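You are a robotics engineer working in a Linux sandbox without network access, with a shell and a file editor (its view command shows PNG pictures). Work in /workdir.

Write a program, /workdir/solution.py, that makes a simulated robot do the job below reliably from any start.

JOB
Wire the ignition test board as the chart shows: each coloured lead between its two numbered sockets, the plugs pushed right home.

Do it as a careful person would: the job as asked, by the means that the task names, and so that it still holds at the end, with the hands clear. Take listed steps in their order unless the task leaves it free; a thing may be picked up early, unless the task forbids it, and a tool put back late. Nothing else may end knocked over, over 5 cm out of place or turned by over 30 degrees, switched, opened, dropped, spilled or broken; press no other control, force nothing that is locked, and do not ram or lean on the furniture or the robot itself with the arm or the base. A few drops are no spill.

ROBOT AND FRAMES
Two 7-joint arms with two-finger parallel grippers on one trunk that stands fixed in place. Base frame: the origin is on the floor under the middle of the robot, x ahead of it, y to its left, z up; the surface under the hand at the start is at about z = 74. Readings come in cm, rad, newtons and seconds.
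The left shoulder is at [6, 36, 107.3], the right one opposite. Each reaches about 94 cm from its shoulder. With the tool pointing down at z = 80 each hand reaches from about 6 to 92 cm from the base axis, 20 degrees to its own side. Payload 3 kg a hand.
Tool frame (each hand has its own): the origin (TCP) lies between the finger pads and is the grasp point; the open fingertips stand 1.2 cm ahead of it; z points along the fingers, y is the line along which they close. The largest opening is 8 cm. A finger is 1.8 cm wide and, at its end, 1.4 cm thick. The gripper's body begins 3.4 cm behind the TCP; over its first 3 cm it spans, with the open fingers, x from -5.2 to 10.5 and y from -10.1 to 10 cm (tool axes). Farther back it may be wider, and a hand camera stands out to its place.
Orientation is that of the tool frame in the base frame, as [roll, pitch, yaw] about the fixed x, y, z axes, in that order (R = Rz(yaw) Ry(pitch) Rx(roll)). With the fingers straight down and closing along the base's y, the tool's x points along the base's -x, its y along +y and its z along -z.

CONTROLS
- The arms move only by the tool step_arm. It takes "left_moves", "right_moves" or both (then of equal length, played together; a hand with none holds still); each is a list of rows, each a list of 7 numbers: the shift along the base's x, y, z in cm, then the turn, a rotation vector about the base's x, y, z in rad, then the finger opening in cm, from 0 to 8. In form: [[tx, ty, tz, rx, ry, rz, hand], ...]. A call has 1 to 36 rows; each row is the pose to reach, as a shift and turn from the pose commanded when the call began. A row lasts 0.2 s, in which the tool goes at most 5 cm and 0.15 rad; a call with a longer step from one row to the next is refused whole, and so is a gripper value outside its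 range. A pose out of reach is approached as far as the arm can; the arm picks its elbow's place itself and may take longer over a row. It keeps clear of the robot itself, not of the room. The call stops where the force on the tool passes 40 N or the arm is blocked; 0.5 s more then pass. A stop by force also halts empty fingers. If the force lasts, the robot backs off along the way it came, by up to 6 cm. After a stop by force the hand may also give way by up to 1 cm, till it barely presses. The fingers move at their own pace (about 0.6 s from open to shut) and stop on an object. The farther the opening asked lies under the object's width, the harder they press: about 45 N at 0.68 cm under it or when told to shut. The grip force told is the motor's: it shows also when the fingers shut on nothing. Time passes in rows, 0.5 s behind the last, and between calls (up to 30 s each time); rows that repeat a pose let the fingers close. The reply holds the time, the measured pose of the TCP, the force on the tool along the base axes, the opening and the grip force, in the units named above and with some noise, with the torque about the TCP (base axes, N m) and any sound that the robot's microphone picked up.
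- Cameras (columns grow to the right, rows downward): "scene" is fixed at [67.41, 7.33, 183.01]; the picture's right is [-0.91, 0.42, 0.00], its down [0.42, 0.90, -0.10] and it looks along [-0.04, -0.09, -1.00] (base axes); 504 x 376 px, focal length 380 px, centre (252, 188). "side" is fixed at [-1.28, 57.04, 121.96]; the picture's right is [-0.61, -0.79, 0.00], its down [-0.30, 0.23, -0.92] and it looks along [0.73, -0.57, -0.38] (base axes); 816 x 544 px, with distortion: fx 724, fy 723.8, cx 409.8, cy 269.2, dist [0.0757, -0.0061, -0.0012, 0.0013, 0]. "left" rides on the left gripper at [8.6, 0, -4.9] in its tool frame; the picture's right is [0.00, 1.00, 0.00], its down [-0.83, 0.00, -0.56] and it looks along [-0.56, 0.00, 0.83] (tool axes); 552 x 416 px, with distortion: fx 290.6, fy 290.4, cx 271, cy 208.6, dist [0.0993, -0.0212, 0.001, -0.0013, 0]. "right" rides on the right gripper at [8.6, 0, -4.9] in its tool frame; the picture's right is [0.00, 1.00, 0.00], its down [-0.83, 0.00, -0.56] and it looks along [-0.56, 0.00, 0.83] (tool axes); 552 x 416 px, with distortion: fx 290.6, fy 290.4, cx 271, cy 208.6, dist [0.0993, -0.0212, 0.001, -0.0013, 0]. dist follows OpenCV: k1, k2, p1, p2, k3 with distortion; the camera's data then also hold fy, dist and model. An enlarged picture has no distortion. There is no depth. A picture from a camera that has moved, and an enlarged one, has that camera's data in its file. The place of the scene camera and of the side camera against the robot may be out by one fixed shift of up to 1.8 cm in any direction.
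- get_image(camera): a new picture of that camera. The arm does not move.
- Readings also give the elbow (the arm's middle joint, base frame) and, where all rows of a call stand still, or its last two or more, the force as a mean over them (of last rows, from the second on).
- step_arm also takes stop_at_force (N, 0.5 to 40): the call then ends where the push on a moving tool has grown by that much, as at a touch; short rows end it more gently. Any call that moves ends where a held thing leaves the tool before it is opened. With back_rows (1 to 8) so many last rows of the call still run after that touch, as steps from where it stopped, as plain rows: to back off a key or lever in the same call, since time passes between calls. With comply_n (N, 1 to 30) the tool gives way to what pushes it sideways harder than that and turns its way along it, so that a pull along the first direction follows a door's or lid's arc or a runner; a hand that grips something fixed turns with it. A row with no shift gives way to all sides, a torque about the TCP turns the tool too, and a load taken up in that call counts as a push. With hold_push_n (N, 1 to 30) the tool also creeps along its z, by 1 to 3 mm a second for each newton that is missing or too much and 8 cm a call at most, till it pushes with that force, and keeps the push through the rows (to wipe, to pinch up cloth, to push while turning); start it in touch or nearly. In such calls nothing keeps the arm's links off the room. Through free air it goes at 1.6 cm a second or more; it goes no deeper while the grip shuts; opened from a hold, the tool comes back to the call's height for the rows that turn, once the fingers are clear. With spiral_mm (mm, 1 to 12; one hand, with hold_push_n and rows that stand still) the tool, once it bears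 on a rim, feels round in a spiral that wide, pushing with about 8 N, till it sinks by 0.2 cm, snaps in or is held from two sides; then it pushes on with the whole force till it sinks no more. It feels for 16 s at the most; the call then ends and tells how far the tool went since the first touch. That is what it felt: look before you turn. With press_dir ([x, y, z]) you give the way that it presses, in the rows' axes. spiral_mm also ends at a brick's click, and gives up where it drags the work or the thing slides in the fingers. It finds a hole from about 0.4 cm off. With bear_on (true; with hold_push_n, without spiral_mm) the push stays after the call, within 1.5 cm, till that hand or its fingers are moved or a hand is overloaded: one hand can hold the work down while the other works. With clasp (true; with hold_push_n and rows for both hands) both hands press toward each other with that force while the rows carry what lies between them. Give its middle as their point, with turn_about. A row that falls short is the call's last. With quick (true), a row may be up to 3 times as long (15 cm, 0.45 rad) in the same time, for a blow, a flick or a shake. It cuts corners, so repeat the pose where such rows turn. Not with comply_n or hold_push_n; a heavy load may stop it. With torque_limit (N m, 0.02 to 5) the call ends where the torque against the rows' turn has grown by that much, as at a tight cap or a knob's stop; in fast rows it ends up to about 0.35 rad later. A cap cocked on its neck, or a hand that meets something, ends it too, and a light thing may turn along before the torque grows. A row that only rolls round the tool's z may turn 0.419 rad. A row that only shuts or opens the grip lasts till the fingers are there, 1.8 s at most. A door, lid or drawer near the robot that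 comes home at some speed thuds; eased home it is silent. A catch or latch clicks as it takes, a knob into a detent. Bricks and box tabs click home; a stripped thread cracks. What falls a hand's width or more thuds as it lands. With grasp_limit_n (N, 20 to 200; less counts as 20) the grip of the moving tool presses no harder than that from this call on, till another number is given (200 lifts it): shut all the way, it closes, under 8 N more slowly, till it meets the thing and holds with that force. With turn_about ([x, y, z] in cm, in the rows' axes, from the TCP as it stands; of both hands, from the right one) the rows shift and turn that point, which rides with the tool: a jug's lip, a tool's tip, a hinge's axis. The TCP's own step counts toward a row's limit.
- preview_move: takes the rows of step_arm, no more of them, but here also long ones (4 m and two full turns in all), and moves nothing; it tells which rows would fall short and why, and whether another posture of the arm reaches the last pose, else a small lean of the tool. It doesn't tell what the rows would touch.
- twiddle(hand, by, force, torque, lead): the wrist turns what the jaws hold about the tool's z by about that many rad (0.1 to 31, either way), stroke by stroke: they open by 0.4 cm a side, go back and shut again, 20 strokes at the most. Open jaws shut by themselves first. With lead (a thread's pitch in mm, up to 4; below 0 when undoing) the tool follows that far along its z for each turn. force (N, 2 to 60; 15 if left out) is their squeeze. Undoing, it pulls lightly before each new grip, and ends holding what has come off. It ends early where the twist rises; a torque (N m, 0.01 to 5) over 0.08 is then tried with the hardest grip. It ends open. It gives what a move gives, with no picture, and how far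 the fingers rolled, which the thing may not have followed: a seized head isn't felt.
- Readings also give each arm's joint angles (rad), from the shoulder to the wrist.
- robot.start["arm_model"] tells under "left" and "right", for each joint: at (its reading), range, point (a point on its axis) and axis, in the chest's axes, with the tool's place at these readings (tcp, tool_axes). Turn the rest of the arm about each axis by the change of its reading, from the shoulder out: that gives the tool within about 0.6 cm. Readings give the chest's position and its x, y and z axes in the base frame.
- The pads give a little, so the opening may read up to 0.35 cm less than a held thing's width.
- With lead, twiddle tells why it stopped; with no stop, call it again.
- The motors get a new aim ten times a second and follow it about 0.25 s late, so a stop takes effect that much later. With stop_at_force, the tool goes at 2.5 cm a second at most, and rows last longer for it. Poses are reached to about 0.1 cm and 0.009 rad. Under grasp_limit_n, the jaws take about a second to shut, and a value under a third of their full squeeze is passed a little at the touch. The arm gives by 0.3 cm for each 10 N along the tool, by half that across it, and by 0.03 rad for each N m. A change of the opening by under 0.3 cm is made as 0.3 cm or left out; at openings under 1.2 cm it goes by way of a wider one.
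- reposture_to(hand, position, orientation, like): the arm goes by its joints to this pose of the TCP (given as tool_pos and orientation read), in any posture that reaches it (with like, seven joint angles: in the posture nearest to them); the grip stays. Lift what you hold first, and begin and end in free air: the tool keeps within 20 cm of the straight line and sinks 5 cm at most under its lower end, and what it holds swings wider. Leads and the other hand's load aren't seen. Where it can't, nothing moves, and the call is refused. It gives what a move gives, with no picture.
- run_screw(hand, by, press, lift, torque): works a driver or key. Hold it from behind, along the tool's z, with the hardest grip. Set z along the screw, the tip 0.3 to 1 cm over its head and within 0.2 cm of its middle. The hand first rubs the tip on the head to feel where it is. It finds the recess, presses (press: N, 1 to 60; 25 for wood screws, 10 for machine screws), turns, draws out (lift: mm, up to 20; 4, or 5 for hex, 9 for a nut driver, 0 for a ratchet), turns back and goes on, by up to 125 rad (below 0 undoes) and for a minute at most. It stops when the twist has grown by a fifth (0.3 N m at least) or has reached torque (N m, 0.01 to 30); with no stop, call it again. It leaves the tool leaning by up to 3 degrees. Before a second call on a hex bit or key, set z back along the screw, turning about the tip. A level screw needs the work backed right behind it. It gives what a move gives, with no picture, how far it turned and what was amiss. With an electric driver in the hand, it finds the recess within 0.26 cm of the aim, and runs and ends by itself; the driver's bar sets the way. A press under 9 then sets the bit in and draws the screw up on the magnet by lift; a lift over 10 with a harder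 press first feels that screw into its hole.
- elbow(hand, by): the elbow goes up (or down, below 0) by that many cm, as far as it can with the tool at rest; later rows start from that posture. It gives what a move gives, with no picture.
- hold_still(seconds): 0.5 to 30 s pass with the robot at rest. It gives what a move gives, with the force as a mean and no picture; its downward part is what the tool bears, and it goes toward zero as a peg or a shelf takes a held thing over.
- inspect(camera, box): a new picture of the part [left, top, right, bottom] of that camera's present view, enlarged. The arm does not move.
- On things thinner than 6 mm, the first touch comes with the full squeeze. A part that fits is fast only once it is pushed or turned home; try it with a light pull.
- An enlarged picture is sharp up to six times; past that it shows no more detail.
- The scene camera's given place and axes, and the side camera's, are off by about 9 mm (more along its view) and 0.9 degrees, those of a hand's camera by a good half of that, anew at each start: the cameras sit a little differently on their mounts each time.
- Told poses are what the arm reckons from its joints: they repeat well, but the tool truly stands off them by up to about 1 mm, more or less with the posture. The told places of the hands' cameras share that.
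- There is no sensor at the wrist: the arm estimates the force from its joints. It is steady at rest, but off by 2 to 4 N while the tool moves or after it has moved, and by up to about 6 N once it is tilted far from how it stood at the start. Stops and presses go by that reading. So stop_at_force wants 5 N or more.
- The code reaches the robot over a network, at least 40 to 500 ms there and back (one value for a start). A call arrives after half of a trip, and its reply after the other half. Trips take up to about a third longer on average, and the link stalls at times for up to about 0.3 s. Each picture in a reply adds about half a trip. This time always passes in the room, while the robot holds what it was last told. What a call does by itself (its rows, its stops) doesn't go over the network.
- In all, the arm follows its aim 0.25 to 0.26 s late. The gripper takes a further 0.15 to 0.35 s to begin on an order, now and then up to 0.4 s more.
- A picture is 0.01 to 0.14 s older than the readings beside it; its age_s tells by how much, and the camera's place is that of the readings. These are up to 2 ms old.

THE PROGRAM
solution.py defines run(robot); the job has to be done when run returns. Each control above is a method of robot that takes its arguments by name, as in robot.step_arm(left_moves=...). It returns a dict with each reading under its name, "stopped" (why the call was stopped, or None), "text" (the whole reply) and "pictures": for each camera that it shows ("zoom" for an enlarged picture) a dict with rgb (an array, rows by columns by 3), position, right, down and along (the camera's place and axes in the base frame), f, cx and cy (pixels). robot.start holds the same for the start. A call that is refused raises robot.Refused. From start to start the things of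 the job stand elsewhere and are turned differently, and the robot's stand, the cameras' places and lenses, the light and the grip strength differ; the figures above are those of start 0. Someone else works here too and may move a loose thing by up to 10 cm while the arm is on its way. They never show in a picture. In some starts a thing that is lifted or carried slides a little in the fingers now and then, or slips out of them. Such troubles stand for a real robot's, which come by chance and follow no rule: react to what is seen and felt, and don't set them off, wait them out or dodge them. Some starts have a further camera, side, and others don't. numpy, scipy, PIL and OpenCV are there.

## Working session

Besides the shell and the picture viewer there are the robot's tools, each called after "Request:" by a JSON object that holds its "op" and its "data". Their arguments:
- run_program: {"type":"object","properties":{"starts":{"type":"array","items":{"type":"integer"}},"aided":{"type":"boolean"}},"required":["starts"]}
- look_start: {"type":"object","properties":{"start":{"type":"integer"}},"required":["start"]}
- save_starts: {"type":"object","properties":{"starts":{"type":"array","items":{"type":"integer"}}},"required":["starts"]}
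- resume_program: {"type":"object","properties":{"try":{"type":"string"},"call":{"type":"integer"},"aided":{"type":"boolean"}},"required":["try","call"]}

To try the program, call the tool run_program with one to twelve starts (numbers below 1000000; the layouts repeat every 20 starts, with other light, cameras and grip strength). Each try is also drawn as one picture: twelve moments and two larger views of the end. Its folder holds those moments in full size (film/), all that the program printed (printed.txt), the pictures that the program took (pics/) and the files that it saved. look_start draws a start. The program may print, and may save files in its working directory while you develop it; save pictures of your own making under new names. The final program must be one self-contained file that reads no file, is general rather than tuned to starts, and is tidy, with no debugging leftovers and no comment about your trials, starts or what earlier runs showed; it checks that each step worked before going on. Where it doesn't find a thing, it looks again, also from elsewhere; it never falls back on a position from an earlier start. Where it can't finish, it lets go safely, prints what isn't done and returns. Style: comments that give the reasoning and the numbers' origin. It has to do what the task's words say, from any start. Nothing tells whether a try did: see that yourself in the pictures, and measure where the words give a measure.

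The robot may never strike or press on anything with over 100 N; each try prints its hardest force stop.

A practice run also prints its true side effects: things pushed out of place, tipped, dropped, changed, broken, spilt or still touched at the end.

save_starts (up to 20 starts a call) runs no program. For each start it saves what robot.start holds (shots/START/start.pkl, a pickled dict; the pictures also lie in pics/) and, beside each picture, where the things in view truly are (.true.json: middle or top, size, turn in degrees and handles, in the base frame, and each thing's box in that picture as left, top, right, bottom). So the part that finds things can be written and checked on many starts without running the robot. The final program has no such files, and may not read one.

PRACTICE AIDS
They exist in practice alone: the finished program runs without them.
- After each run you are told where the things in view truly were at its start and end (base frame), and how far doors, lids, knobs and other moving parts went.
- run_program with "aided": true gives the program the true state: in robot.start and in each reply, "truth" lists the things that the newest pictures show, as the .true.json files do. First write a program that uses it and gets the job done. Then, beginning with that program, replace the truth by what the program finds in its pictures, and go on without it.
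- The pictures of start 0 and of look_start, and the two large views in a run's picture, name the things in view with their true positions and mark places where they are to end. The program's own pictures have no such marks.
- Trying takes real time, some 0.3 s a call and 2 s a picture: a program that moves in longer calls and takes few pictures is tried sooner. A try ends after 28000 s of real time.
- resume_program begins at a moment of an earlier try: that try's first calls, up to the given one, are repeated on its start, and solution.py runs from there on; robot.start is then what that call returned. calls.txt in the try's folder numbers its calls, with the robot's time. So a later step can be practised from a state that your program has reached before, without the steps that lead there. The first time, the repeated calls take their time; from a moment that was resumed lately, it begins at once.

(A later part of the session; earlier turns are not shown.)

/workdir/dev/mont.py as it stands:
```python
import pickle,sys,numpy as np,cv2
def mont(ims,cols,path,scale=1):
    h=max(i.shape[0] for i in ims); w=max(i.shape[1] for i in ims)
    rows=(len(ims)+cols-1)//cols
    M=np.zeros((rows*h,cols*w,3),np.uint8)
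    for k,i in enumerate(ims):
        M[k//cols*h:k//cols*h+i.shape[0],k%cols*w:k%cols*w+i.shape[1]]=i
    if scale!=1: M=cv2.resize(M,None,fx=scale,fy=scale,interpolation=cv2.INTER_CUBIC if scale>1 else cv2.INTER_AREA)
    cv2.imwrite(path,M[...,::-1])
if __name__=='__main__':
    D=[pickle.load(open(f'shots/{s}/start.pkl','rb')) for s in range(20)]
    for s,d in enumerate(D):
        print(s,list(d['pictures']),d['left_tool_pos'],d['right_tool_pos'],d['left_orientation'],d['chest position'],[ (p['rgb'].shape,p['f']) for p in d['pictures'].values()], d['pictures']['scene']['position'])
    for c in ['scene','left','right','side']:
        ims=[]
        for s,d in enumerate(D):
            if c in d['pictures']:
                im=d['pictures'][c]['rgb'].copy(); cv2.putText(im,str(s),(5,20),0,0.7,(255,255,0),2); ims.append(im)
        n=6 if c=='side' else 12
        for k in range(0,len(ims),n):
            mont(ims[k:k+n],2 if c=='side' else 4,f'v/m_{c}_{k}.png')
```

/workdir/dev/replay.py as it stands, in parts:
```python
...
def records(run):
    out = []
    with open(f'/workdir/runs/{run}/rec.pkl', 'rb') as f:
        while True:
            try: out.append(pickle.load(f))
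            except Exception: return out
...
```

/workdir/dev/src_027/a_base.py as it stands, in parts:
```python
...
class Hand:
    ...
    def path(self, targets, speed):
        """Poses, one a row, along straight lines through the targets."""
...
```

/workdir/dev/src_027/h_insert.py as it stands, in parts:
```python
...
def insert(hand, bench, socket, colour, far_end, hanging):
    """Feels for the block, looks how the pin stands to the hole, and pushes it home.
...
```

```bash
cd /workdir && cat src/e_find.py src/f_pick.py
```

```text
# ---------------------------------------------------------------- finding the leads

# A plug, measured in pictures. Lengths along its axis count from the body's middle.
BODY_RADIUS, BODY_HALF, PIN_RADIUS, PIN_LENGTH = 0.6, 1.3, 0.275, 0.95
TIP = BODY_HALF + PIN_LENGTH
CORD_RADIUS = 0.2


def outline_pairs(gap):
    """Points just inside and just outside a plug's outline, and each pair's weight.

    A point is (along the axis, sideways, onward in the picture, share of the bulge
    that an end shows when seen aslant).
    """
    pairs = []
    for side in (-1, 1):
        pairs += [((t, side * (BODY_RADIUS - gap), 0, 0), (t, side * (BODY_RADIUS + gap), 0, 0), 1)
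                  for t in (-1.1, -0.55, 0, 0.55, 1.1)]
        pairs += [((BODY_HALF, side * 0.4, -gap, 0.45), (BODY_HALF, side * 0.4, gap, 0.45), 2.5),
                  ((-BODY_HALF, side * 0.45, gap, -0.3),
                   (-BODY_HALF, side * 0.58, -gap - 0.1, -0.3), 1.5),
                  ((-1.9, 0, 0, 0), (-2.1, side * (0.4 + gap), 0, 0), 1)]     # the boot
    pairs.append(((-2.7, 0, 0, 0), (TIP + 0.6, 0, 0, 0), 3))    # cord behind, none ahead
    return [np.array(column, float) for column in zip(*pairs)]


def outline_match(view, colour, centres, axes, gap):
    """How well plugs at these places fit the patches of that colour, up to 1; NaN if hidden."""
    ray = unit(centres - view.camera.origin)
    facing = dot(ray, axes)[:, None]
    onward = unit(axes - facing * ray)
    basis = np.stack([axes, unit(np.cross(axes, ray)), onward, abs(facing) * onward], axis=1)
    inner, outer, weights = outline_pairs(gap)
    inside, outside = (view.sample(view.tints[colour], centres[:, None] + points @ basis)
                       for points in (inner, outer))
    shown = np.isfinite(inside - outside) @ weights
    return np.where(shown > 0.75 * weights.sum(),
                    np.nan_to_num(inside - outside) @ weights / np.maximum(shown, 1), np.nan)


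def agreed(matches):
    """Mean over the views; one that does not show the place counts as a fair match."""
    return np.nan_to_num(matches, nan=0.6).mean(axis=0) * np.isfinite(matches).any(axis=0)


class Plug:
    """A loose plug on the bench, fitted to several pictures.

    Its `state` is x, y, the heading of the pin, how far the pin dips (the cord may
    hold the boot up) and how far it is off the wood (it may lie on a cord).
    """

    def __init__(self, bench, views, colour, state, steps):
        def place(states):
            x, y, yaw, dip, lift = states.T
            dip = np.radians(dip)
            z = bench.z + BODY_RADIUS * np.cos(dip) + BODY_HALF * abs(np.sin(dip)) + lift
            return (np.stack([x, y, z], axis=-1),
                    level(yaw) * np.cos(dip)[:, None] - UP * np.sin(dip)[:, None])

        def matches(states, gap):
            return np.array([outline_match(view, colour, *place(states), gap) for view in views])

        def score(states, gap):  # lying flat is likeliest
            return (agreed(matches(states, gap)) - 0.002 * abs(states[:, 3])
                    - 0.12 * abs(states[:, 4]) + np.minimum(states[:, 4], 0))

        state, _ = climb(lambda states: score(states, 0.25), state, steps, 1)
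        self.state, _ = climb(lambda states: score(states, 0.14), state, np.divide(steps, 2), 3, 1)
        self.matches = matches(self.state[None], 0.22)[:, 0]
        self.match = agreed(self.matches)
        self.centre, self.axis = (value[0] for value in place(self.state[None]))


def scan(hand, bench, again=False):
    """Two pictures from above of the bench on the hand's side of the board."""
    views = []
    for x, y, height in ((12, 31, 22), (7, 20, 21)) if again else ((7, 32, 19), (12, 25, 18)):
        pose = Frame(bench.beside(hand.side, x, y, height), tool_axes(-90 * hand.side, -28))
        hand.travel(pose, pose)
        if not views:
            hand.grip(8)    # only here, so that anything caught in the fingers falls on bare wood
            hand.raise_elbow()
        views.append(hand.look())
    return views


def bench_plan(bench, views, colour, height, step):
    """Points of a level plane over the bench, and how much all views show the colour there."""
    points = grid(np.arange(bench.wall - BENCH_DEPTH, bench.wall, step),
                  bench.chart.origin[1] + views[0].hand.side * np.arange(0, BENCH_HALF_WIDTH, step),
                  bench.z + height)
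    seen = np.nan_to_num(np.fmin.reduce([view.sample(view.tints[colour], points) for view in views]))
    seen[seen > 0] *= bench.is_bare(points[seen > 0])
    return points, seen


def find_plugs(bench, views, colour):
    """The plugs of that colour that lie on the bench, the surest first."""
    step = 0.15
    points, seen = bench_plan(bench, views, colour, BODY_RADIUS, step)
    kernel = disc(BODY_RADIUS / step)
    thick = cv2.filter2D(seen, -1, kernel / kernel.sum())   # a cord fills 0.4 of the disc
    offsets = np.array(list(itertools.product(*[np.arange(-3, 4) * 0.3] * 2, range(0, 360, 15))))
    plugs = []
    for _ in range(8):
        if thick.max() < 0.45:
            break
        spot = points.reshape(-1, 3)[thick.argmax()]
        thick[np.linalg.norm(points - spot, axis=-1) < 1.3] = 0
        centres = spot + offsets * (1, 1, 0)
        match = agreed([outline_match(view, colour, centres, level(offsets[:, 2]), 0.3)
                        for view in views])
        if match.max() > 0.3:
            best = match.argmax()
            plugs.append(Plug(bench, views, colour, (*centres[best, :2], offsets[best, 2], 0, 0),
                              (0.16, 0.16, 6, 12, 0.25)))
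    found = []
    for plug in sorted(plugs, key=lambda plug: -plug.match):
        # A stretch of cord matches up to 0.64, a plug in one view 0.77 and in both over 0.85.
        if (plug.match > 0.66 and np.nanmin(plug.matches) > 0.3
                and all(np.linalg.norm(plug.centre - other.centre) > 1.1 for other in found)):
            found.append(plug)
    note("plugs", colour, [(p.state.round(2), p.matches.round(2)) for p in found], [float(p.match.round(2)) for p in plugs], true_plugs(colour))
    return found


def find_cord(bench, views, colour, plugs):
    """Places where that colour's cord lies, each with its heading and its way to a plug.

    Shadows and other dark cords can look black, so only what joins a plug counts.
    With no plug in sight, the distance from the board stands in for that way.
    """
    points, seen = bench_plan(bench, views, colour, CORD_RADIUS, 0.2)
    places = points[seen > 0.5][::2]
    if not len(places):
        return []
    yaws = np.arange(0, 180, 15)
    line = places[:, None, None] + level(yaws)[:, None] * np.array([[-0.9], [0], [0.9]])
    across = 0.55 * level(yaws + 90)[:, None]
    ridges = []
    for view in views:
        middle, left, right = (view.sample(view.tints[colour], line + k * across) for k in (0, 1, -1))
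        ridges.append((middle - np.maximum(left, right)).mean(axis=-1))
    ridges = agreed(ridges)
    sure = ridges.max(axis=1) > 0.5
    places, yaws = places[sure], yaws[ridges[sure].argmax(axis=1)]
    ways = abs(places[:, 1] - bench.board.origin[1]) - 25
    if plugs:
        nodes = np.vstack([plug.centre - 3 * plug.axis for plug in plugs] + [places])
        gaps = cdist(nodes, nodes)
        for bridge in (1.6, 5.0):   # the longer one is for a cord that rises off the wood
            ways = dijkstra(gaps * (gaps < bridge), indices=range(len(plugs)),
                            min_only=True)[len(plugs):]
            if np.any(np.isfinite(ways) & (ways > 5)):
                break
    return [found for found in zip(places, yaws, ways) if np.isfinite(found[2])]

# ---------------------------------------------------------------- picking up

ROOM = 0.5          # cm that the hand keeps from fixed things
HANGING = 44.0      # cm over the bench; the far plug hangs 39 cm under the one that is held


def holds_plug(hand):
    return 0.9 < hand.width < 1.3   # the body reads 1.1, the pin 0.43 and the cord 0.22


def clutter(bench, views, pose, opening, inner):
    """How much is seen on the wood where the fingers land and close, from 0 to 1.

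    The strip within `inner` of the middle belongs to what is to be gripped.
    """
    across = np.arange(inner, opening / 2 + 1.7, 0.15)
    patch = grid(np.arange(-0.9, 1, 0.3), np.concatenate([across, -across]))
    points = patch @ turn("z", yaw_and_lean(pose)[0]).T + (*pose.origin[:2], bench.z + 0.3)
    # What hangs in the air covers different spots in different views, and drops out.
    wood = np.max(np.nan_to_num([view.sample(view.tints["wood"], points) for view in views]), axis=0)
    return 1 - wood.mean()


def plug_grasp(hand, bench, views, plug, spare):
    """Cost, pose and opening of the best grasp from above that has room to spare, or None.

    The camera is on the cord's side, so that the other hand can get at the pin. The
    fingers may come down askew: closing, they swing the plug into line.
    """
    options = []
    reach = hand.reach(plug.centre)
    for skew in (0, 10, -10, 20, -20, 30, -30, 40, -40):
        opening = 2.3 + 0.03 * abs(skew)
        # The tips stop 0.25 cm over the wood, whose height is sure to 0.15 cm, and so still
        # reach well below the plug's axis.
        middle = plug.centre - 0.15 * plug.axis
        pose = Frame((*middle[:2], bench.z + FINGERTIP + 0.25), tool_axes(plug.state[2] + skew))
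        room = bench.clearance(bench.way_down(pose), opening)
        if room > spare and reach > NEAREST_REACH and hand.wrist_turn(pose) < 148:
            cost = (clutter(bench, views, pose, opening, 0.9 + 0.012 * abs(skew))
                    + abs(skew) / 250 + (skew / 70) ** 4
                    + 0.05 * max(0, 2 - room) + 0.02 * max(0, 38 - reach))
            options.append((cost, pose, opening))
    return min(options, key=lambda option: option[0], default=None)


def cord_beside(bench, view, plug, colour, opening):
    """Whether another lead's cord lies where the pads would pinch it against the plug."""
    for other in set(COLOURS) - {colour}:
        inner = 0.8 if other == "black" else BODY_RADIUS    # the plug's shadow is black too
        across = np.arange(inner, opening / 2 + 0.3, 0.1)
        strips = grid(np.arange(-0.9, 1, 0.15), np.concatenate([across, -across]))
        points = strips @ turn("z", plug.state[2]).T + (*plug.centre[:2], bench.z + CORD_RADIUS)
        if np.nan_to_num(view.sample(view.tints[other], points)).mean(axis=0).max() > 0.55:
            return True
    return False


def reach_down(hand, bench, pose, opening):
    """Brings the open fingers to just above a pose on the bench."""
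    way = bench.way_down(pose)
    hand.travel(*way[:-1], way[-2], opening=opening)


def gets_down(hand, bench, pose):
    """The last bit down; False if the fingers land on something thicker than a cord."""
    hand.move(pose.shifted(1.6 * UP))
    hand.feel(pose, force=10, step=0.3)
    return hand.pose.origin[2] < bench.z + FINGERTIP + BODY_RADIUS


def make_room(hand, bench, views, pose):
    """Shoves aside what lies under a finger: comes down farther along, slides in and opens."""
    along = level(yaw_and_lean(pose)[0])
    starts = [pose.shifted(shift * along) for shift in (3, -3, 4.5, -4.5)]
    for start in sorted(starts, key=lambda start: clutter(bench, views, start, hand.opening, 0.9)):
        hand.move(Frame((*hand.pose.origin[:2], pose.origin[2] + 2), pose.axes))
        if bench.clearance([start], hand.opening) > ROOM and gets_down(hand, bench, start):
            hand.feel(pose, force=10, step=0.3)
            # What is shoved needs a plug's width of room itself.
            hand.grip(max(wide for wide in (0, 1.5, 3) if not wide or bench.clearance(
                [hand.pose], hand.opening + wide + 4 * BODY_RADIUS) > 0) + hand.opening)
            return


def close_at(hand, bench, views, pose, on_wood=False):
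    """Brings the fingers down to the pose, or to a millimetre over the wood, and shuts them."""
    if not gets_down(hand, bench, pose):
        make_room(hand, bench, views, pose)
        raise Trouble("something was under the fingers")
    if on_wood:
        hand.feel(pose.shifted(-0.6 * UP), force=8, step=0.1)
        hand.move(hand.pose.shifted(0.09 * UP))     # tips that scrape the wood catch on it
    hand.grip(0)


def pick_plug(hand, bench, views, colour, plug):
    """Lifts a plug off the bench; returns the place of its tip in the tool frame."""
    _, pose, opening = plug_grasp(hand, bench, views, plug, ROOM)
    reach_down(hand, bench, pose, opening + 1.5)
    # The close look sharpens the fit, and shows whether the plug is still there.
    views = views + [hand.look()]
    plug = Plug(bench, views, colour, plug.state, (0.1, 0.1, 3, 8, 0.15))
    note("close", plug.state, plug.matches, plug.centre, true_plugs(colour))
    grasp = plug_grasp(hand, bench, views, plug, ROOM / 2)
    if not plug.matches[-1] > 0.5 or grasp is None:
        raise Trouble(f"the {colour} plug is not where it was seen")
    cost, pose, opening = grasp
    if cord_beside(bench, views[-1], plug, colour, opening):
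        pose.origin[2] = bench.z + FINGERTIP + 2 * CORD_RADIUS  # the tips pass over it
    hand.travel(pose.shifted(3.5 * UP), opening=opening)
    close_at(hand, bench, views, pose)
    note("picked", cost, hand.width, hand.pose.origin, hand.force)
    if not holds_plug(hand):
        raise Trouble(f"the fingers missed the {colour} plug")
    hand.travel(*bench.way_down(pose)[-2:0:-1], speed=CARRY)
    return np.array([-TIP - 0.15, 0, pose.origin[2] - bench.z - BODY_RADIUS])


def cord_grasp(hand, bench, views, colour, plugs):
    """Pose and opening for taking a loose lead by its cord, or None."""
    options = []
    for place, yaw, from_plug in find_cord(bench, views, colour, plugs)[::2]:
        # A cord has no front and back, and bends into line. Leaning gets nearer the wall.
        for skew, lean in itertools.product((0, 20, -20, 40, -40, 55, -55), (0, 10, 18)):
            # For each degree of lean, the pad's lower corner goes 0.012 cm down and 0.02 cm back.
            way = wrap(2 * (yaw + skew)) / 2
            pose = Frame(place + (1.25 + 0.012 * lean) * UP + 0.02 * lean * level(way),
                         tool_axes(way, lean))
            # Held in the middle (18 cm from the boots), the lead would land plug on plug.
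            cost = (skew / 30) ** 2 + (lean / 7) ** 2 + max(3 - from_plug, 0, from_plug - 13)
            options.append((cost, pose, 3.0 + (skew / 35) ** 2))
    best = (np.inf, None)
    for cost, pose, opening in sorted(options, key=lambda option: option[0]):
        if cost > best[0]:
            break
        if (bench.clearance([pose], opening) > ROOM
                and bench.clearance(bench.way_down(pose), opening) > ROOM):
            cost += 25 * clutter(bench, views, pose, opening, opening / 2 - 0.4)
            best = min(best, (cost, (pose, opening)), key=lambda option: option[0])
    note("cord grasp", best[0], best[1] and (bench.wall - best[1][0].origin[0], best[1][1]))
    return best[1]


def lay_out(hand, bench, views, colour, plugs):
    """Takes a lead that lies badly by its cord and lays it out in the open."""
    grasp = cord_grasp(hand, bench, views, colour, plugs)
    if grasp is None:
        raise Trouble(f"the {colour} lead cannot be got at")
    pose, opening = grasp
    reach_down(hand, bench, pose, opening)
    close_at(hand, bench, views, pose, on_wood=True)    # a cord is too thin for anything less
    note("cord", pose.origin, yaw_and_lean(pose), hand.pose.origin[2], hand.width, hand.force)
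    if not 0.1 < hand.width < 0.6:
        raise Trouble(f"the fingers missed the {colour} cord")
    # Half a lead is 23 cm long. Once a plug touches, the hand comes down on an arc, so
    # that the plug falls over with its pin toward the board. Let go any lower, the cord
    # would spring up and hook itself over a pad.
    high, *arc = (Frame(bench.beside(hand.side, 10, y, height), tool_axes(0))
                  for y, height in ((28, 27), (28, 23), (34, 18), (40, 10), (43, 6)))
    hand.travel(*bench.way_down(pose)[-2::-1], high, *[high] * 4, speed=CARRY)
    hand.move(*arc, speed=1.5)
    hand.grip(3.0)
    hand.move(hand.pose.shifted(16 * UP))


def landing_place(hand, bench, views, colour):
    """Where a lead's far plug can wait, away from the board and the edges, and how littered it is."""
    # After it has landed, the plug is dragged up to 13 cm toward the board's front.
    track = grid(np.arange(-4, 4.1, 0.25), np.arange(-13, 4.1, 0.25)) @ np.array(
        [(1, 0, 0), (0.2, hand.side, 0), UP])

    def cost(x):
        points = bench.beside(hand.side, x, 42, 0.3) + track
        free = [view.sample(view.tints["wood"] + view.tints[colour], points) for view in views]
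        return 1 - np.minimum(np.nan_to_num(np.fmax.reduce(free), nan=1), 1).mean() + 0.008 * abs(x - 11)

    x = min(np.arange(6, 14.1, 0.5), key=cost)
    note("landing", x, cost(x))
    return bench.beside(hand.side, x, 42, 0), cost(x)


def land_far_end(hand, bench, landing, over):
    """Trails the hanging far plug onto `landing` on the way to the pose `over`.

    The cord arches out of the fingers and hangs 4 cm from them, on the side away from
    the camera. Drawn out straight, it has no slack that could roll the plug about.
    """
    yaw, lean = yaw_and_lean(over)
    # Facing the robot, the hand would have to be under the sill; it turns on its way down.
    yaw = np.clip(wrap(yaw, hand.easiest_yaw(over.origin)), -90, 90)
    high = Frame(landing - 4 * level(yaw) + HANGING * UP, tool_axes(yaw, lean))
    high.origin[0] = min(high.origin[0], bench.farthest_x)
    pause = [high] * 10     # lets the swing die
    hand.travel(hand.upright((hand.pose.origin + high.origin) / 2), *pause, speed=2.0)
    if not holds_plug(hand):
        raise Trouble("the plug slipped out")
    hand.travel(over, speed=1.5)
```

```bash
cd /workdir && cat src/g_turn.py src/i_main.py; cat dev/tips.py; cat dev/ed.py
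```

```text
# ---------------------------------------------------------------- turning the plug

# A plug comes off the bench crosswise in the fingers, and the hand is too bulky to
# push it in that way. So the other hand holds it by the pin while the first takes it
# again from behind. The two pairs of pads close at right angles to each other, which
# puts the plug in line with the fingers however it lay or slid before.
SLANT = 12          # degrees toward the camera, so that the body does not hide the pin
TIP_AHEAD = turn("y", SLANT) @ (0, 0, 2.7) + (0, 0, 0.25)


def waiting_pose(helper, bench):
    """The helper's fingers point across the bench and close vertically."""
    axes = tool_axes(90 * helper.side, -90) @ turn("z", 90 * helper.side)
    return Frame((46, bench.beside(helper.side, 0, 34, 0)[1], bench.z + 30), axes)


def meeting_place(hand, bench, anchor):
    """Where the pin's tip is handed over: just beside the board, over the bench's middle.

    A lead that is not plugged in yet hangs free, as slack would push its far end away.
    """
    if anchor is None:
        place = bench.beside(hand.side, 12, 20, HANGING)
    else:
        place = bench.beside(hand.side, 9, min(20, (anchor - bench.board.origin)[1] * hand.side + 13), 22)
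    # The helper's wrist is 21 cm behind its fingers and reaches 69 cm with ease.
    _, y, z = place - (0, 21 * hand.side, 0) - hand.other.shoulder
    reach = SHOULDER[0] + np.sqrt(max(69 ** 2 - y * y - z * z, 34 ** 2))
    place[0] = min(place[0], reach, bench.farthest_x - 0.5)
    return place


def over_the_cords(pose, helper, bench):
    """A pose a little back along the helper's fingers, and high enough to cross the board."""
    return pose.shifted((0, 5 * helper.side, max(0, bench.z + 29 - pose.origin[2])))


def withdraw(helper, bench):
    """The helper lets go, backs off along its fingers, and waits."""
    waiting = waiting_pose(helper, bench)
    if helper.distance_to(waiting) > 1:
        helper.grip(3.6)
        back = helper.pose.shifted((0, 3 * helper.side, 0))
        helper.move(back, over_the_cords(back, helper, bench), waiting)


def take_pin(helper, tip, inward):
    """The helper grips the pin, and tells where its tip really is.

    The width shows if the fingers came too far or not far enough.
    """
    axes = helper.pose.axes
    shift = 0.0
    for _ in range(4):
        # This leaves the fingertips 0.15 cm short of the body.
        pose = Frame(tip + (shift + 0.45) * inward, axes)
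        helper.move(pose, pose, opening=3.6, speed=1.5)
        width = helper.grip(0)
        note("pin", width, helper.force, helper.other.force, helper.other.width)
        if 0.33 < width < 0.6:
            return tip + shift * inward
        helper.grip(3.6)
        shift += 0.35 if width >= 0.6 else -0.5
        if shift < -0.55:   # any nearer, and the hands would meet
            break
    raise Trouble("the other hand did not get the pin")


def turn_plug(hand, bench, held_tip, anchor):
    """Takes the plug again so that it points along the fingers."""
    helper, side = hand.other, hand.side
    tip, inward = meeting_place(hand, bench, anchor), np.array([0.0, -side, 0.0])
    offering = Frame.placing(held_tip, tip, tool_axes(-90 * side))
    rise = hand.pose.shifted((offering.origin - hand.pose.origin) * (1, 0, 0.6))
    hand.travel(rise, offering, offering, speed=CARRY)
    hand.raise_elbow()
    near = Frame(tip + 3.5 * inward, waiting_pose(helper, bench).axes)
    helper.raise_elbow()
    helper.move(over_the_cords(near, helper, bench), near, opening=3.6)
    if not holds_plug(hand):
        raise Trouble("the plug slipped out")
    helper.zoom(tip - 2 * inward, 7); note("meet", tip, true_plugs(COLOUR))
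    tip = take_pin(helper, tip, inward)
    hand.grip(3.0)
    # Up and out, half a roll to bring the camera on top, and in from behind.
    out = tip - 6 * inward + 5 * UP
    behind = Frame.placing(TIP_AHEAD, tip, tool_axes(90 * side, SLANT - 90))
    hand.move(offering.shifted(2.5 * UP),
              *[Frame(out, tool_axes(-90 * side, 45) @ turn("z", -roll * side))
                for roll in (0, 90, 180)], opening=5.0)
    hand.move(Frame(tip - 3.4 * inward + 0.6 * UP, tool_axes(90 * side, -60)), behind, behind)
    hand.grip(0)
    note("regripped", hand.width, hand.force, helper.force, hand.distance_to(behind))
    withdraw(helper, bench)
    if not holds_plug(hand):
        raise Trouble("the plug could not be taken from behind")

# ---------------------------------------------------------------- the job

def unfold(hand, bench):
    """Frees a stuck arm by its joints, on the way with the most room that strays least."""
    def cost(joints):
        way = [hand.pose_at(step) for step in np.linspace(hand.joints, joints, 9)[1:]]
        places = np.array([pose.origin for pose in way])
        # The cords arch up to 12 cm over the bench.
        room = min(bench.clearance(way, hand.opening), places[:, 2].min() - bench.z - 12, 5)
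        return np.linalg.norm(places - hand.pose.origin, axis=1).max() / 10 - room

    if hand.stuck:
        swing = np.radians(heading(hand.pose.origin - hand.shoulder))
        postures = itertools.product(swing + np.array([-0.3, 0, 0.3]), np.arange(-0.8, 0.3, 0.2),
                                     (2.3, 2.5, 2.7, 2.85))
        for joints in sorted(itertools.starmap(plain_posture, postures), key=cost)[:10]:
            if hand.stuck:
                note("UNFOLD", hand.name, hand.joints, joints, cost(joints))
                hand.reposture(joints)


def let_go(hand, bench, pointing):
    """After a step that failed: lays down a plug that the hand holds, and gets into free air.

    One that is `pointing` along the fingers is let go aslant, with its cord under them.
    Upright, it would topple and hook the cord over a pad.
    """
    if hand.opening == 0 and (not holds_plug(hand) or hand.pose.origin[2] < bench.z + 2.5):
        hand.grip(hand.width + 1.2)
    with contextlib.suppress(OutOfReach):
        if hand.pose.origin[2] < bench.z + 14:
            hand.move(*map(hand.eased, bench.way_down(hand.pose)[-2::-1]), speed=1.5)
        if abs(yaw_and_lean(hand.pose)[1]) > 30:
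            hand.travel(hand.upright(hand.pose.origin))
    unfold(hand, bench)
    if hand.opening == 0:
        low = Frame(bench.beside(hand.side, 10, 32, 4.5), tool_axes(90 * hand.side, -50 * pointing))
        high = low.shifted(13 * UP)
        hand.travel(hand.upright(high.origin), high, low.shifted(3 * UP), speed=CARRY)
        hand.feel(low, force=10)
        hand.grip(3.0)
        hand.travel(low.shifted(-5 * low.axes[:, 2]), high, hand.upright(high.origin))


def get_ready(hand, bench):
    """Both arms in a good posture, the helper waiting, and the seated plugs known."""
    helper = hand.other
    for arm in (hand, helper):
        unfold(arm, bench)
    if hand.heard_pop or helper.heard_pop:
        helper.move(helper.home())
        check_sockets([hand, helper], bench)
    waiting = waiting_pose(helper, bench)
    for arm in (hand, helper, helper):  # the way to its waiting pose may wind the helper up anew
        arm.raise_elbow()
        arm.unwind(bench.beside(arm.side, 0, 34, 0)[1], limit=1.0)
        if arm is helper and helper.distance_to(waiting) > 1:
            helper.move(waiting)


def take_plug(hand, bench, colour, filled, misses):
    """Gets a plug of the lead into the fingers, pointing along them, or lays the lead out.

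    Returns None in the second case, else the place of the lead's far end and whether
    that still hangs in the air.
    """
    for again in (False, True):
        views = scan(hand, bench, again)
        plugs = find_plugs(bench, views, colour)[:2 - len(filled)]
        if plugs:
            break
    grasps = sorted((grasp[0] - plug.match / 3, k) for k, plug in enumerate(plugs)
                    if (grasp := plug_grasp(hand, bench, views, plug, ROOM)))
    note("grasps", grasps, misses)
    landing, _ = landing_place(hand, bench, views, colour)
    if grasps and misses % 3 < 2:
        tip = pick_plug(hand, bench, views, colour, plugs[grasps[misses % len(grasps)][1]])
        hand.unwind(bench.beside(hand.side, 0, 30, 0)[1], limit=1.3)
        anchor = bench.hole(filled[0]) if filled else None
        turn_plug(hand, bench, tip, anchor)
        return (anchor, False) if filled else (landing, True)
    if filled:      # the loose end is out of reach, but its own cord can fetch it
        unplug(hand, bench, filled[0], landing, misses)
        return landing, True
    return lay_out(hand, bench, views, colour, plugs)


def wire_lead(hand, bench, colour, sockets):
    global COLOUR; COLOUR = colour
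    # The socket on the hand's own side first: the loose end then stays beside the board.
    sockets = sorted(sockets, key=lambda socket: -hand.side * SOCKETS[socket][1])
    misses = 0
    for _ in range(9):
        far_end = None
        try:
            get_ready(hand, bench)
            filled = [socket for socket in sockets if socket in bench.seated]
            if filled == sockets:
                return
            far_end = take_plug(hand, bench, colour, filled, misses)
            misses = 0
            if far_end is not None:
                socket = next(socket for socket in sockets if socket not in bench.seated)
                insert(hand, bench, socket, colour, *far_end)
        except Trouble as trouble:
            print(f"{colour} lead: {trouble}")
            note("TROUBLE", hand.pose.origin, hand.width)
            misses += 1
            if hand.other.opening == 0 or abs(hand.other.pose.origin[1] - hand.pose.origin[1]) < 30:
                with contextlib.suppress(Trouble):
                    withdraw(hand.other, bench)
            with contextlib.suppress(Trouble):
                let_go(hand, bench, pointing=far_end is not None)


def share_leads(hands, bench, wiring):
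    """The unfinished leads of each hand.

    The one that leaves the barest landing place comes first, as the others need that too.
    """
    todo = [colour for colour, sockets in wiring.items() if not set(sockets) <= set(bench.seated)]
    seen = {}
    for hand in hands:
        views = scan(hand, bench)
        hand.travel(hand.home())
        for colour in todo:
            plugs = find_plugs(bench, views, colour)[:2]
            holders = [seat.hand for seat in bench.seated.values() if seat.colour == colour]
            # Where no plug shows, the side with more of the cord wins.
            weight = (sum(plug.match for plug in plugs) + 10 * (hand in holders)
                      + 1e-4 * len(find_cord(bench, views, colour, [])) * (not plugs))
            if weight >= seen.get(colour, (0,))[0]:
                seen[colour] = weight, hand, landing_place(hand, bench, views, colour)[1]
    return {hand: sorted((colour for colour in todo if seen[colour][1] is hand),
                         key=lambda colour: seen[colour][2]) for hand in hands}


def wire_board(hands, bench, wiring):
    for _ in range(4):  # later rounds redo what a snagged cord has pulled out
        try:
            for hand, colours in share_leads(hands, bench, wiring).items():
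                note("share", hand.name, colours)
                for colour in colours:
                    wire_lead(hand, bench, colour, wiring[colour])
                hand.other.move(hand.other.home())
                hand.travel(hand.home())
            check_sockets(hands, bench)
            if len(bench.seated) == len(SOCKETS):
                return
        except Trouble as trouble:
            print(trouble)
            note("TROUBLE outside")
            for hand in hands:
                unfold(hand, bench)
                hand.move(hand.home())
    raise Trouble(f"no plug in sockets {sorted(set(SOCKETS) - set(bench.seated))}")


def run(robot):
    hands = [Hand(robot, "left", 1), Hand(robot, "right", -1)]
    hands[0].other, hands[1].other = hands[1], hands[0]
    try:
        for hand in hands:
            hand.move(hand.pose.shifted((-5, 0, 0)), hand.home())
        board = survey_board(hands)
        chart, wiring = read_chart(hands, board)
        print("The chart says:", wiring)
        save_cal(board, hands, chart)
        wire_board(hands, Bench(board, chart), wiring)
        print("All twelve plugs are home.")
    except Trouble as trouble:
        print("Not done:", trouble)
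        for hand in hands:
            with contextlib.suppress(Trouble):
                hand.grip(4.0)
                hand.move(hand.pose.shifted(max(0, 96 - hand.pose.origin[2]) * UP), hand.home())
"""All touch-down close views of full runs, with their context."""
import sys,re,glob,os,pickle; sys.path.insert(0,'/workdir/dev')
from replay import *
def cases(runs=('016','020','024','027')):
    out=[]
    for d in sorted(sum([glob.glob(f'/workdir/runs/{r}_*') for r in runs],[])):
        run=os.path.basename(d); L=open(d+'/my.txt').read().replace('np.float64','').splitlines(); sock=None; k=0; col=None
        for i,l in enumerate(L):
            m=re.match(r'\[(\d+) \d+s\] (\w+) (.*)',l)
            if not m: continue
            if m[2]=='plugs': col=m[3].split()[0]
            if m[2]=='regripped': k=0
            if m[2]=='yaws': sock,lean=int(m[3].split()[0]),float(m[3].split()[1])
            if m[2]=='tip':
                v=[float(x) for x in re.findall(r'-?\d+\.?\d*(?:e-?\d+)?',m[3])]; none=m[3].startswith('None')
                seen=None if none else v[:3]; v=v if none else v[3:]
                nxt=[x for x in L[i+1:i+4] if '] push ' in x or '] yaws ' in x]
                ok=bool(nxt) and 'push True' in nxt[0]
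                out.append(dict(run=run,n=int(m[1]),socket=sock,lean=lean,k=k,seen=seen,off=v[:3],dz=v[3],tilt=v[4],score=v[5],ok=ok,colour=col)); k+=1
    return out
if __name__=='__main__':
    C=cases(); print(len(C))
    G=[c for c in C if c['k']==0 and c['seen'] is not None and c['score']>.55]
    a=np.array([(c['off'][0],c['off'][1],c['dz'],c['tilt'],c['score']) for c in G]); print(len(a),a.mean(0),a.std(0))
    p=np.polyfit(a[:,3],a[:,0],1); r=a[:,0]-np.polyval(p,a[:,3]); print(p,r.std(),np.percentile(r,[0,1,5,50,95,99,100]))
    print('tilt',np.percentile(a[:,3],[0,1,5,50,95,99,100]),'dz',np.percentile(a[:,2],[0,1,5,50,95,99,100]),'side',np.percentile(a[:,1],[0,1,5,50,95,99,100]))
    for c,x in zip(G,r):
        if abs(x)>.25 or abs(c['tilt'])>5: print(c['run'],c['n'],c['colour'],c['off'],c['tilt'],c['score'],c['ok'],round(x,2))
    S=np.array([c['seen'] for c in C if c['seen'] is not None]); print('seen',S.std(0),np.percentile(np.hypot(S[:,0],S[:,1]),[50,90,99,100]))
    P=[]
    for d in sorted(glob.glob('/workdir/runs/02[047]_*')):
        for l in open(d+'/my.txt'):
            m=re.match(r'\[(\d+) \d+s\] push (\w+) (\S+) \[.*?\] (\S+) (\S+)',l)
            if m and m[2]=='True': P.append((float(m[3]),float(m[4]),float(m[5])))
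            if m and m[2]=='True' and (float(m[3])<.89 or float(m[4])<.85): print(d[-13:],l[:90].strip())
    P=np.array(P); print(len(P),np.percentile(P,[1,5,50,95],axis=0))
def sub(f, old, new):
    s=open(f).read(); assert s.count(old)==1, (f, old[:60], s.count(old)); open(f,'w').write(s.replace(old,new))
def between(f, a, b, new):
    s=open(f).read(); i=s.index(a); j=s.index(b,i) if b else len(s); open(f,'w').write(s[:i]+new+s[j:])
```

```bash
cd /workdir && ls runs | tail -15; cat dev/sl.py; cat dev/jq.py; cat dev/mp.py; python3 dev/sl.py 027 2009 440 470 | cut -c1-260; grep -n "" runs/027_start2009/calls.txt | sed -n 448,460p | cut -c1-300
```

```text
026_start1001
026_start1002
026_start1011
027_start2008
027_start2009
027_start2010
027_start2011
027_start2012
027_start2013
027_start2014
027_start2015
027_start2016
027_start2017
027_start2018
027_start2019
"""short log: sl.py run start [from_call to_call] [tags to drop]"""
import sys,re
run,st=sys.argv[1:3]; a=int(sys.argv[3]) if len(sys.argv)>3 else 0; b=int(sys.argv[4]) if len(sys.argv)>4 else 1e9
keep=sys.argv[5:] 
n=0
for l in open(f'/workdir/runs/{run}_start{st}/my.txt'):
    m=re.match(r'\[(\d+) (\d+)s\] (\S+)',l)
    if m: n=int(m[1])
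    if not a<=n<=b: continue
    if m and keep and m[3] not in keep: continue
    l=l.replace('array','').replace('np.float64','').replace(', dtype=float32','')
    l=re.sub(r'(-?\d+\.\d\d)\d+',r'\1',l); l=re.sub(r'\s+',' ',l).replace(' ,',',').replace('[ ','[').replace(', ',',').replace('([','[').replace('])',']')
    print(l[:230])
"""jq.py run_start hand from to : joint angles after each move of that hand"""
import sys; sys.path.insert(0,'dev')
from replay import *
from scipy.spatial.transform import Rotation as Rot
name,h=sys.argv[1:3]; R=records(name); last=None
for n,call,kw,r in R[int(sys.argv[3]):int(sys.argv[4])+1]:
    if h+'_moves' in kw or kw.get('hand')==h:
        q=np.array(r[h+'_joint angles'])
        if last is not None and abs(q-last).max()<.25 and call=='step_arm' and 'reach' not in r['text']: continue
        last=q
        M=Rot.from_euler('xyz',r[h+'_orientation']).as_matrix(); yaw=np.degrees(np.arctan2(M[1,1],M[0,1]))-90
        print(n,call[:5],np.round(r[h+'_tool_pos']).astype(int),np.round(M[:,2],1),f'{(yaw+180)%360-180:.0f}',q.round(1),'REACH' if 'reach' in r['text'] else '')
"""mp.py run_start cols width calls... -> /tmp/m.png"""
import sys; sys.path.insert(0,'dev')
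from replay import *
from mont import mont
run=sys.argv[1]; W=int(sys.argv[3]); ims=[]
for n in sys.argv[4:]:
    n=int(n); fs=files(run); n=max(k for k in fs if k<=n)
    im=cv2.imread(pic_file(run,n))[...,::-1].copy(); s=W/im.shape[1]; im=cv2.resize(im,None,fx=s,fy=s,interpolation=cv2.INTER_AREA if s<1 else cv2.INTER_CUBIC); cv2.putText(im,str(n),(3,14),0,0.5,(255,0,255),1); ims.append(im)
mont(ims,int(sys.argv[2]),'/tmp/m.png')
[448 950s] plugs black [([71.62,-29.62,92.25,10.5,0. ],[nan,0.94]),([76.29,-29.19,93.,0.,0. ],[nan,0.94])] [0.77,0.75,0.77,0.74,0.77,0.58,0.47,0.6] [] 
[448 950s] grasps [] 0 
[448 950s] landing 11.0 0.0 
[448 950s] cord grasp 4.26 ((6.59),4.30) 
[454 967s] cord [72.49 -47.11 75.44] ((-19.99),(0.0)) 75.24 0.24 [1. -1.9 -0.3] 
[463 988s] plugs black [([44.77,-31.49,143.25,1.5,0. ],[0.94,0.94]),([52.4,-29.97,81.,0.,0. ],[0.94,0.92])] [0.94,0.93,0.93,0.94,0.52,0.94,0.57] [] 
[463 988s] grasps [((-0.31),0),((-0.31),1)] 0 
[463 988s] landing 11.0 0.00 
[465 993s] close [44.75 -31.48 143.25 1.5 0. ] [0.93 0.93 0.99] [44.75 -31.48 74.63] [] 
[469 1000s] picked -0.00 1.05 [44.85 -31.6 75.5 ] [2.7 -1. 2. ] 
448:448 949.7 s get_image
449:449 960.5 s step_arm
450:450 961.4 s step_arm
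451:451 963.4 s step_arm
452:452 965.3 s step_arm
453:453 966.2 s step_arm
454:454 967.3 s step_arm
455:455 972.2 s step_arm
456:456 977.1 s step_arm
457:457 978.6 s step_arm
458:458 980.3 s step_arm
459:459 984.0 s step_arm
460:460 985.9 s step_arm
```

```bash
cd /workdir && python3 dev/sl.py 027 2018 80 125 | cut -c1-260; grep -n "" runs/027_start2018/calls.txt | sed -n 96,108p | cut -c1-300
```

```text
[87 166s] plugs red [([55.38,27.48,96.,0.,0. ],[0.99,0.99])] [0.99,0.64,0.99,0.59,0.7] [] 
[87 166s] grasps [((-0.24),0)] 0 
[87 166s] landing 6.0 0.06 
[90 174s] close [55.37 27.48 95.62 2. 0. ] [0.98 0.98 1. ] [55.37 27.48 74.56] [] 
[94 180s] picked 0.07 1.1 [55.4 27.32 75.49] [0.4 0.8 1.6] 
[99 191s] meet [53.85 11.08 95.91] [] 
[101 194s] pin 0.42 [-1.6 0.7 3.1] [2.2 0.7 -2.7] 1.1 
[106 204s] regripped 1.1 [3.7 1.9 1.2] [-1.4 0. 1. ] 0.06 
[108 208s] yaws 8 12 [(-0.58,30),(-0.47,20),(-0.36,20),(-0.36,10)] 50 
[111 216s] tip [-0.00 -0.03 0. ] [-0.01 -0.04 -0.16 ] 0.16 0.0 0.63 1.1 [] 
[112 218s] body {'red': 1.0} -1.14 
[115 222s] push True 0.92 [-0.03 0.00 -0.92 ] 0.95 0.73 [0.1 1.4 2.8] 1.1 [] 
[124 239s] plugs blue [([53.51,15.8,46.5,19.5,0.09],[0.96,0.98]),([59.51,19.34,66.,6.,0. ],[0.96,0.97])] [0.97,0.97,0.97,0.97] [] 
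[124 239s] grasps [((-0.28),1),((-0.26),0)] 0 
[124 239s] landing 8.0 0.02 
96:96 186.6 s step_arm
97:97 187.8 s step_arm
98:98 191.1 s step_arm
99:99 191.2 s inspect
100:100 192.6 s step_arm
101:101 194.0 s step_arm
102:102 195.4 s step_arm
103:103 199.2 s step_arm
104:104 200.3 s step_arm
105:105 202.1 s step_arm
106:106 203.7 s step_arm
107:107 205.1 s step_arm
108:108 208.4 s step_arm
```

```bash
cd /workdir && cat > /tmp/tx.py <<'E'
import sys; sys.path.insert(0,'/workdir/dev')
from replay import *
R=records(sys.argv[1])
for n,call,kw,r in R[int(sys.argv[2]):int(sys.argv[3])+1]:
    t=[l for l in r.get('text','').splitlines() if not any(l.startswith(k) for k in ('left_','right_','chest','t:'))]
    rows=kw.get('left_moves') or kw.get('right_moves')
    print(n,call,[k for k in kw], rows and np.round(rows[-1],2), {k:v for k,v in kw.items() if 'moves' not in k})
    for h in ('left','right'):
        if h+'_tool_pos' in r and (h+'_moves' in kw): print('   ',h,r[h+'_tool_pos'],r[h+'_contact_force'],r[h+'_width'])
    print('   ',' | '.join(t)[:400], r.get('stopped'))
E
cp /tmp/tx.py dev/tx.py; python3 dev/tx.py 027_start2009 449 455; python3 dev/tx.py 027_start2018 100 104; grep -l "thud" runs/02[047]_*/rec.pkl | wc -l
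```

```text
449 step_arm ['right_moves'] [ 14.93 -18.52 -13.03   0.33  -0.47  -1.88   4.31] {}
    right [72.51, -47.11, 78.85] [0.2, -0.8, -0.4] 4.27
    right joints allow a turn about the tool's z of: [2.443, -4.363] None
450 step_arm ['right_moves'] [-0.02 -0.   -1.8   0.   -0.    0.    4.31] {}
    right [72.48, -47.14, 77.19] [-0.4, -1.3, -0.3] 4.27
    right joints allow a turn about the tool's z of: [2.443, -4.189] None
451 step_arm ['stop_at_force', 'right_moves'] [ 0.01  0.03 -1.74  0.   -0.    0.    4.31] {'stop_at_force': 10}
    right [72.53, -47.07, 75.39] [0.8, -1.7, -1.0] 4.27
    right joints allow a turn about the tool's z of: [2.443, -4.189] None
452 step_arm ['stop_at_force', 'right_moves'] [-0.04 -0.04 -0.54  0.   -0.   -0.01  4.31] {'stop_at_force': 8}
    right [72.52, -47.11, 75.22] [0.4, -1.1, 4.8] 4.27
    right joints allow a turn about the tool's z of: [2.443, -4.189] None
453 step_arm ['right_moves'] [0.   0.   0.09 0.   0.   0.   4.31] {}
    right [72.52, -47.11, 75.22] [0.4, -1.0, 4.8] 4.27
    right joints allow a turn about the tool's z of: [2.443, -4.189] None
454 step_arm ['right_moves'] [0. 0. 0. 0. 0. 0. 0.] {}
    right [72.59, -47.11, 75.24] [1.0, -1.9, -0.3] 0.24
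    right joints allow a turn about the tool's z of: [2.443, -4.189] | stops so far: 1, the hardest at 40 N | stopped in row 1 (right hand): the force on the tool passed its limit at 40 N (the readings are from after the stop); the commanded pose is now the measured one stopped in row 1 (right hand): the force on the tool passed its limit at 40 N (the readings are from after the stop); the commanded pose is now the measured one
455 step_arm ['right_moves'] [-17.03  15.49  25.76  -0.     0.     0.35   0.  ] {}
    right [55.61, -31.61, 100.98] [2.3, -2.0, -1.5] 0.24
    right joints allow a turn about the tool's z of: [1.92, -4.363] | stops so far: 1, the hardest at 40 N None
100 step_arm ['right_moves'] [ 0.08  3.02 -0.03  0.    0.    0.    3.6 ] {}
    right [53.91, 10.62, 95.85] [-0.9, 0.9, 0.1] 3.6
    right joints allow a turn about the tool's z of: [3.142, -2.618] None
101 step_arm ['right_moves'] [0. 0. 0. 0. 0. 0. 0.] {}
    right [53.91, 10.63, 96.0] [-1.6, 0.7, 3.1] 0.42
    right joints allow a turn about the tool's z of: [3.142, -2.618] None
102 step_arm ['left_moves'] [0. 0. 0. 0. 0. 0. 3.] {}
    left [53.84, 13.48, 96.91] [1.7, 0.4, -0.1] 3.0
    left joints allow a turn about the tool's z of: [2.443, -3.142] | heard: thud None
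103 step_arm ['left_moves'] [ 0.01  3.6   4.01 -0.17  1.09  2.63  5.  ] {}
    left [53.86, 17.09, 100.89] [2.0, 0.4, 1.3] 5.0
    left joints allow a turn about the tool's z of: [4.363, -1.222] None
104 step_arm ['left_moves'] [-0.01 -0.01  0.03 -0.    0.21  0.22  5.  ] {}
    left [53.87, 17.12, 100.94] [1.7, 0.0, 1.4] 5.0
    left joints allow a turn about the tool's z of: [4.538, -0.873] None
2
```

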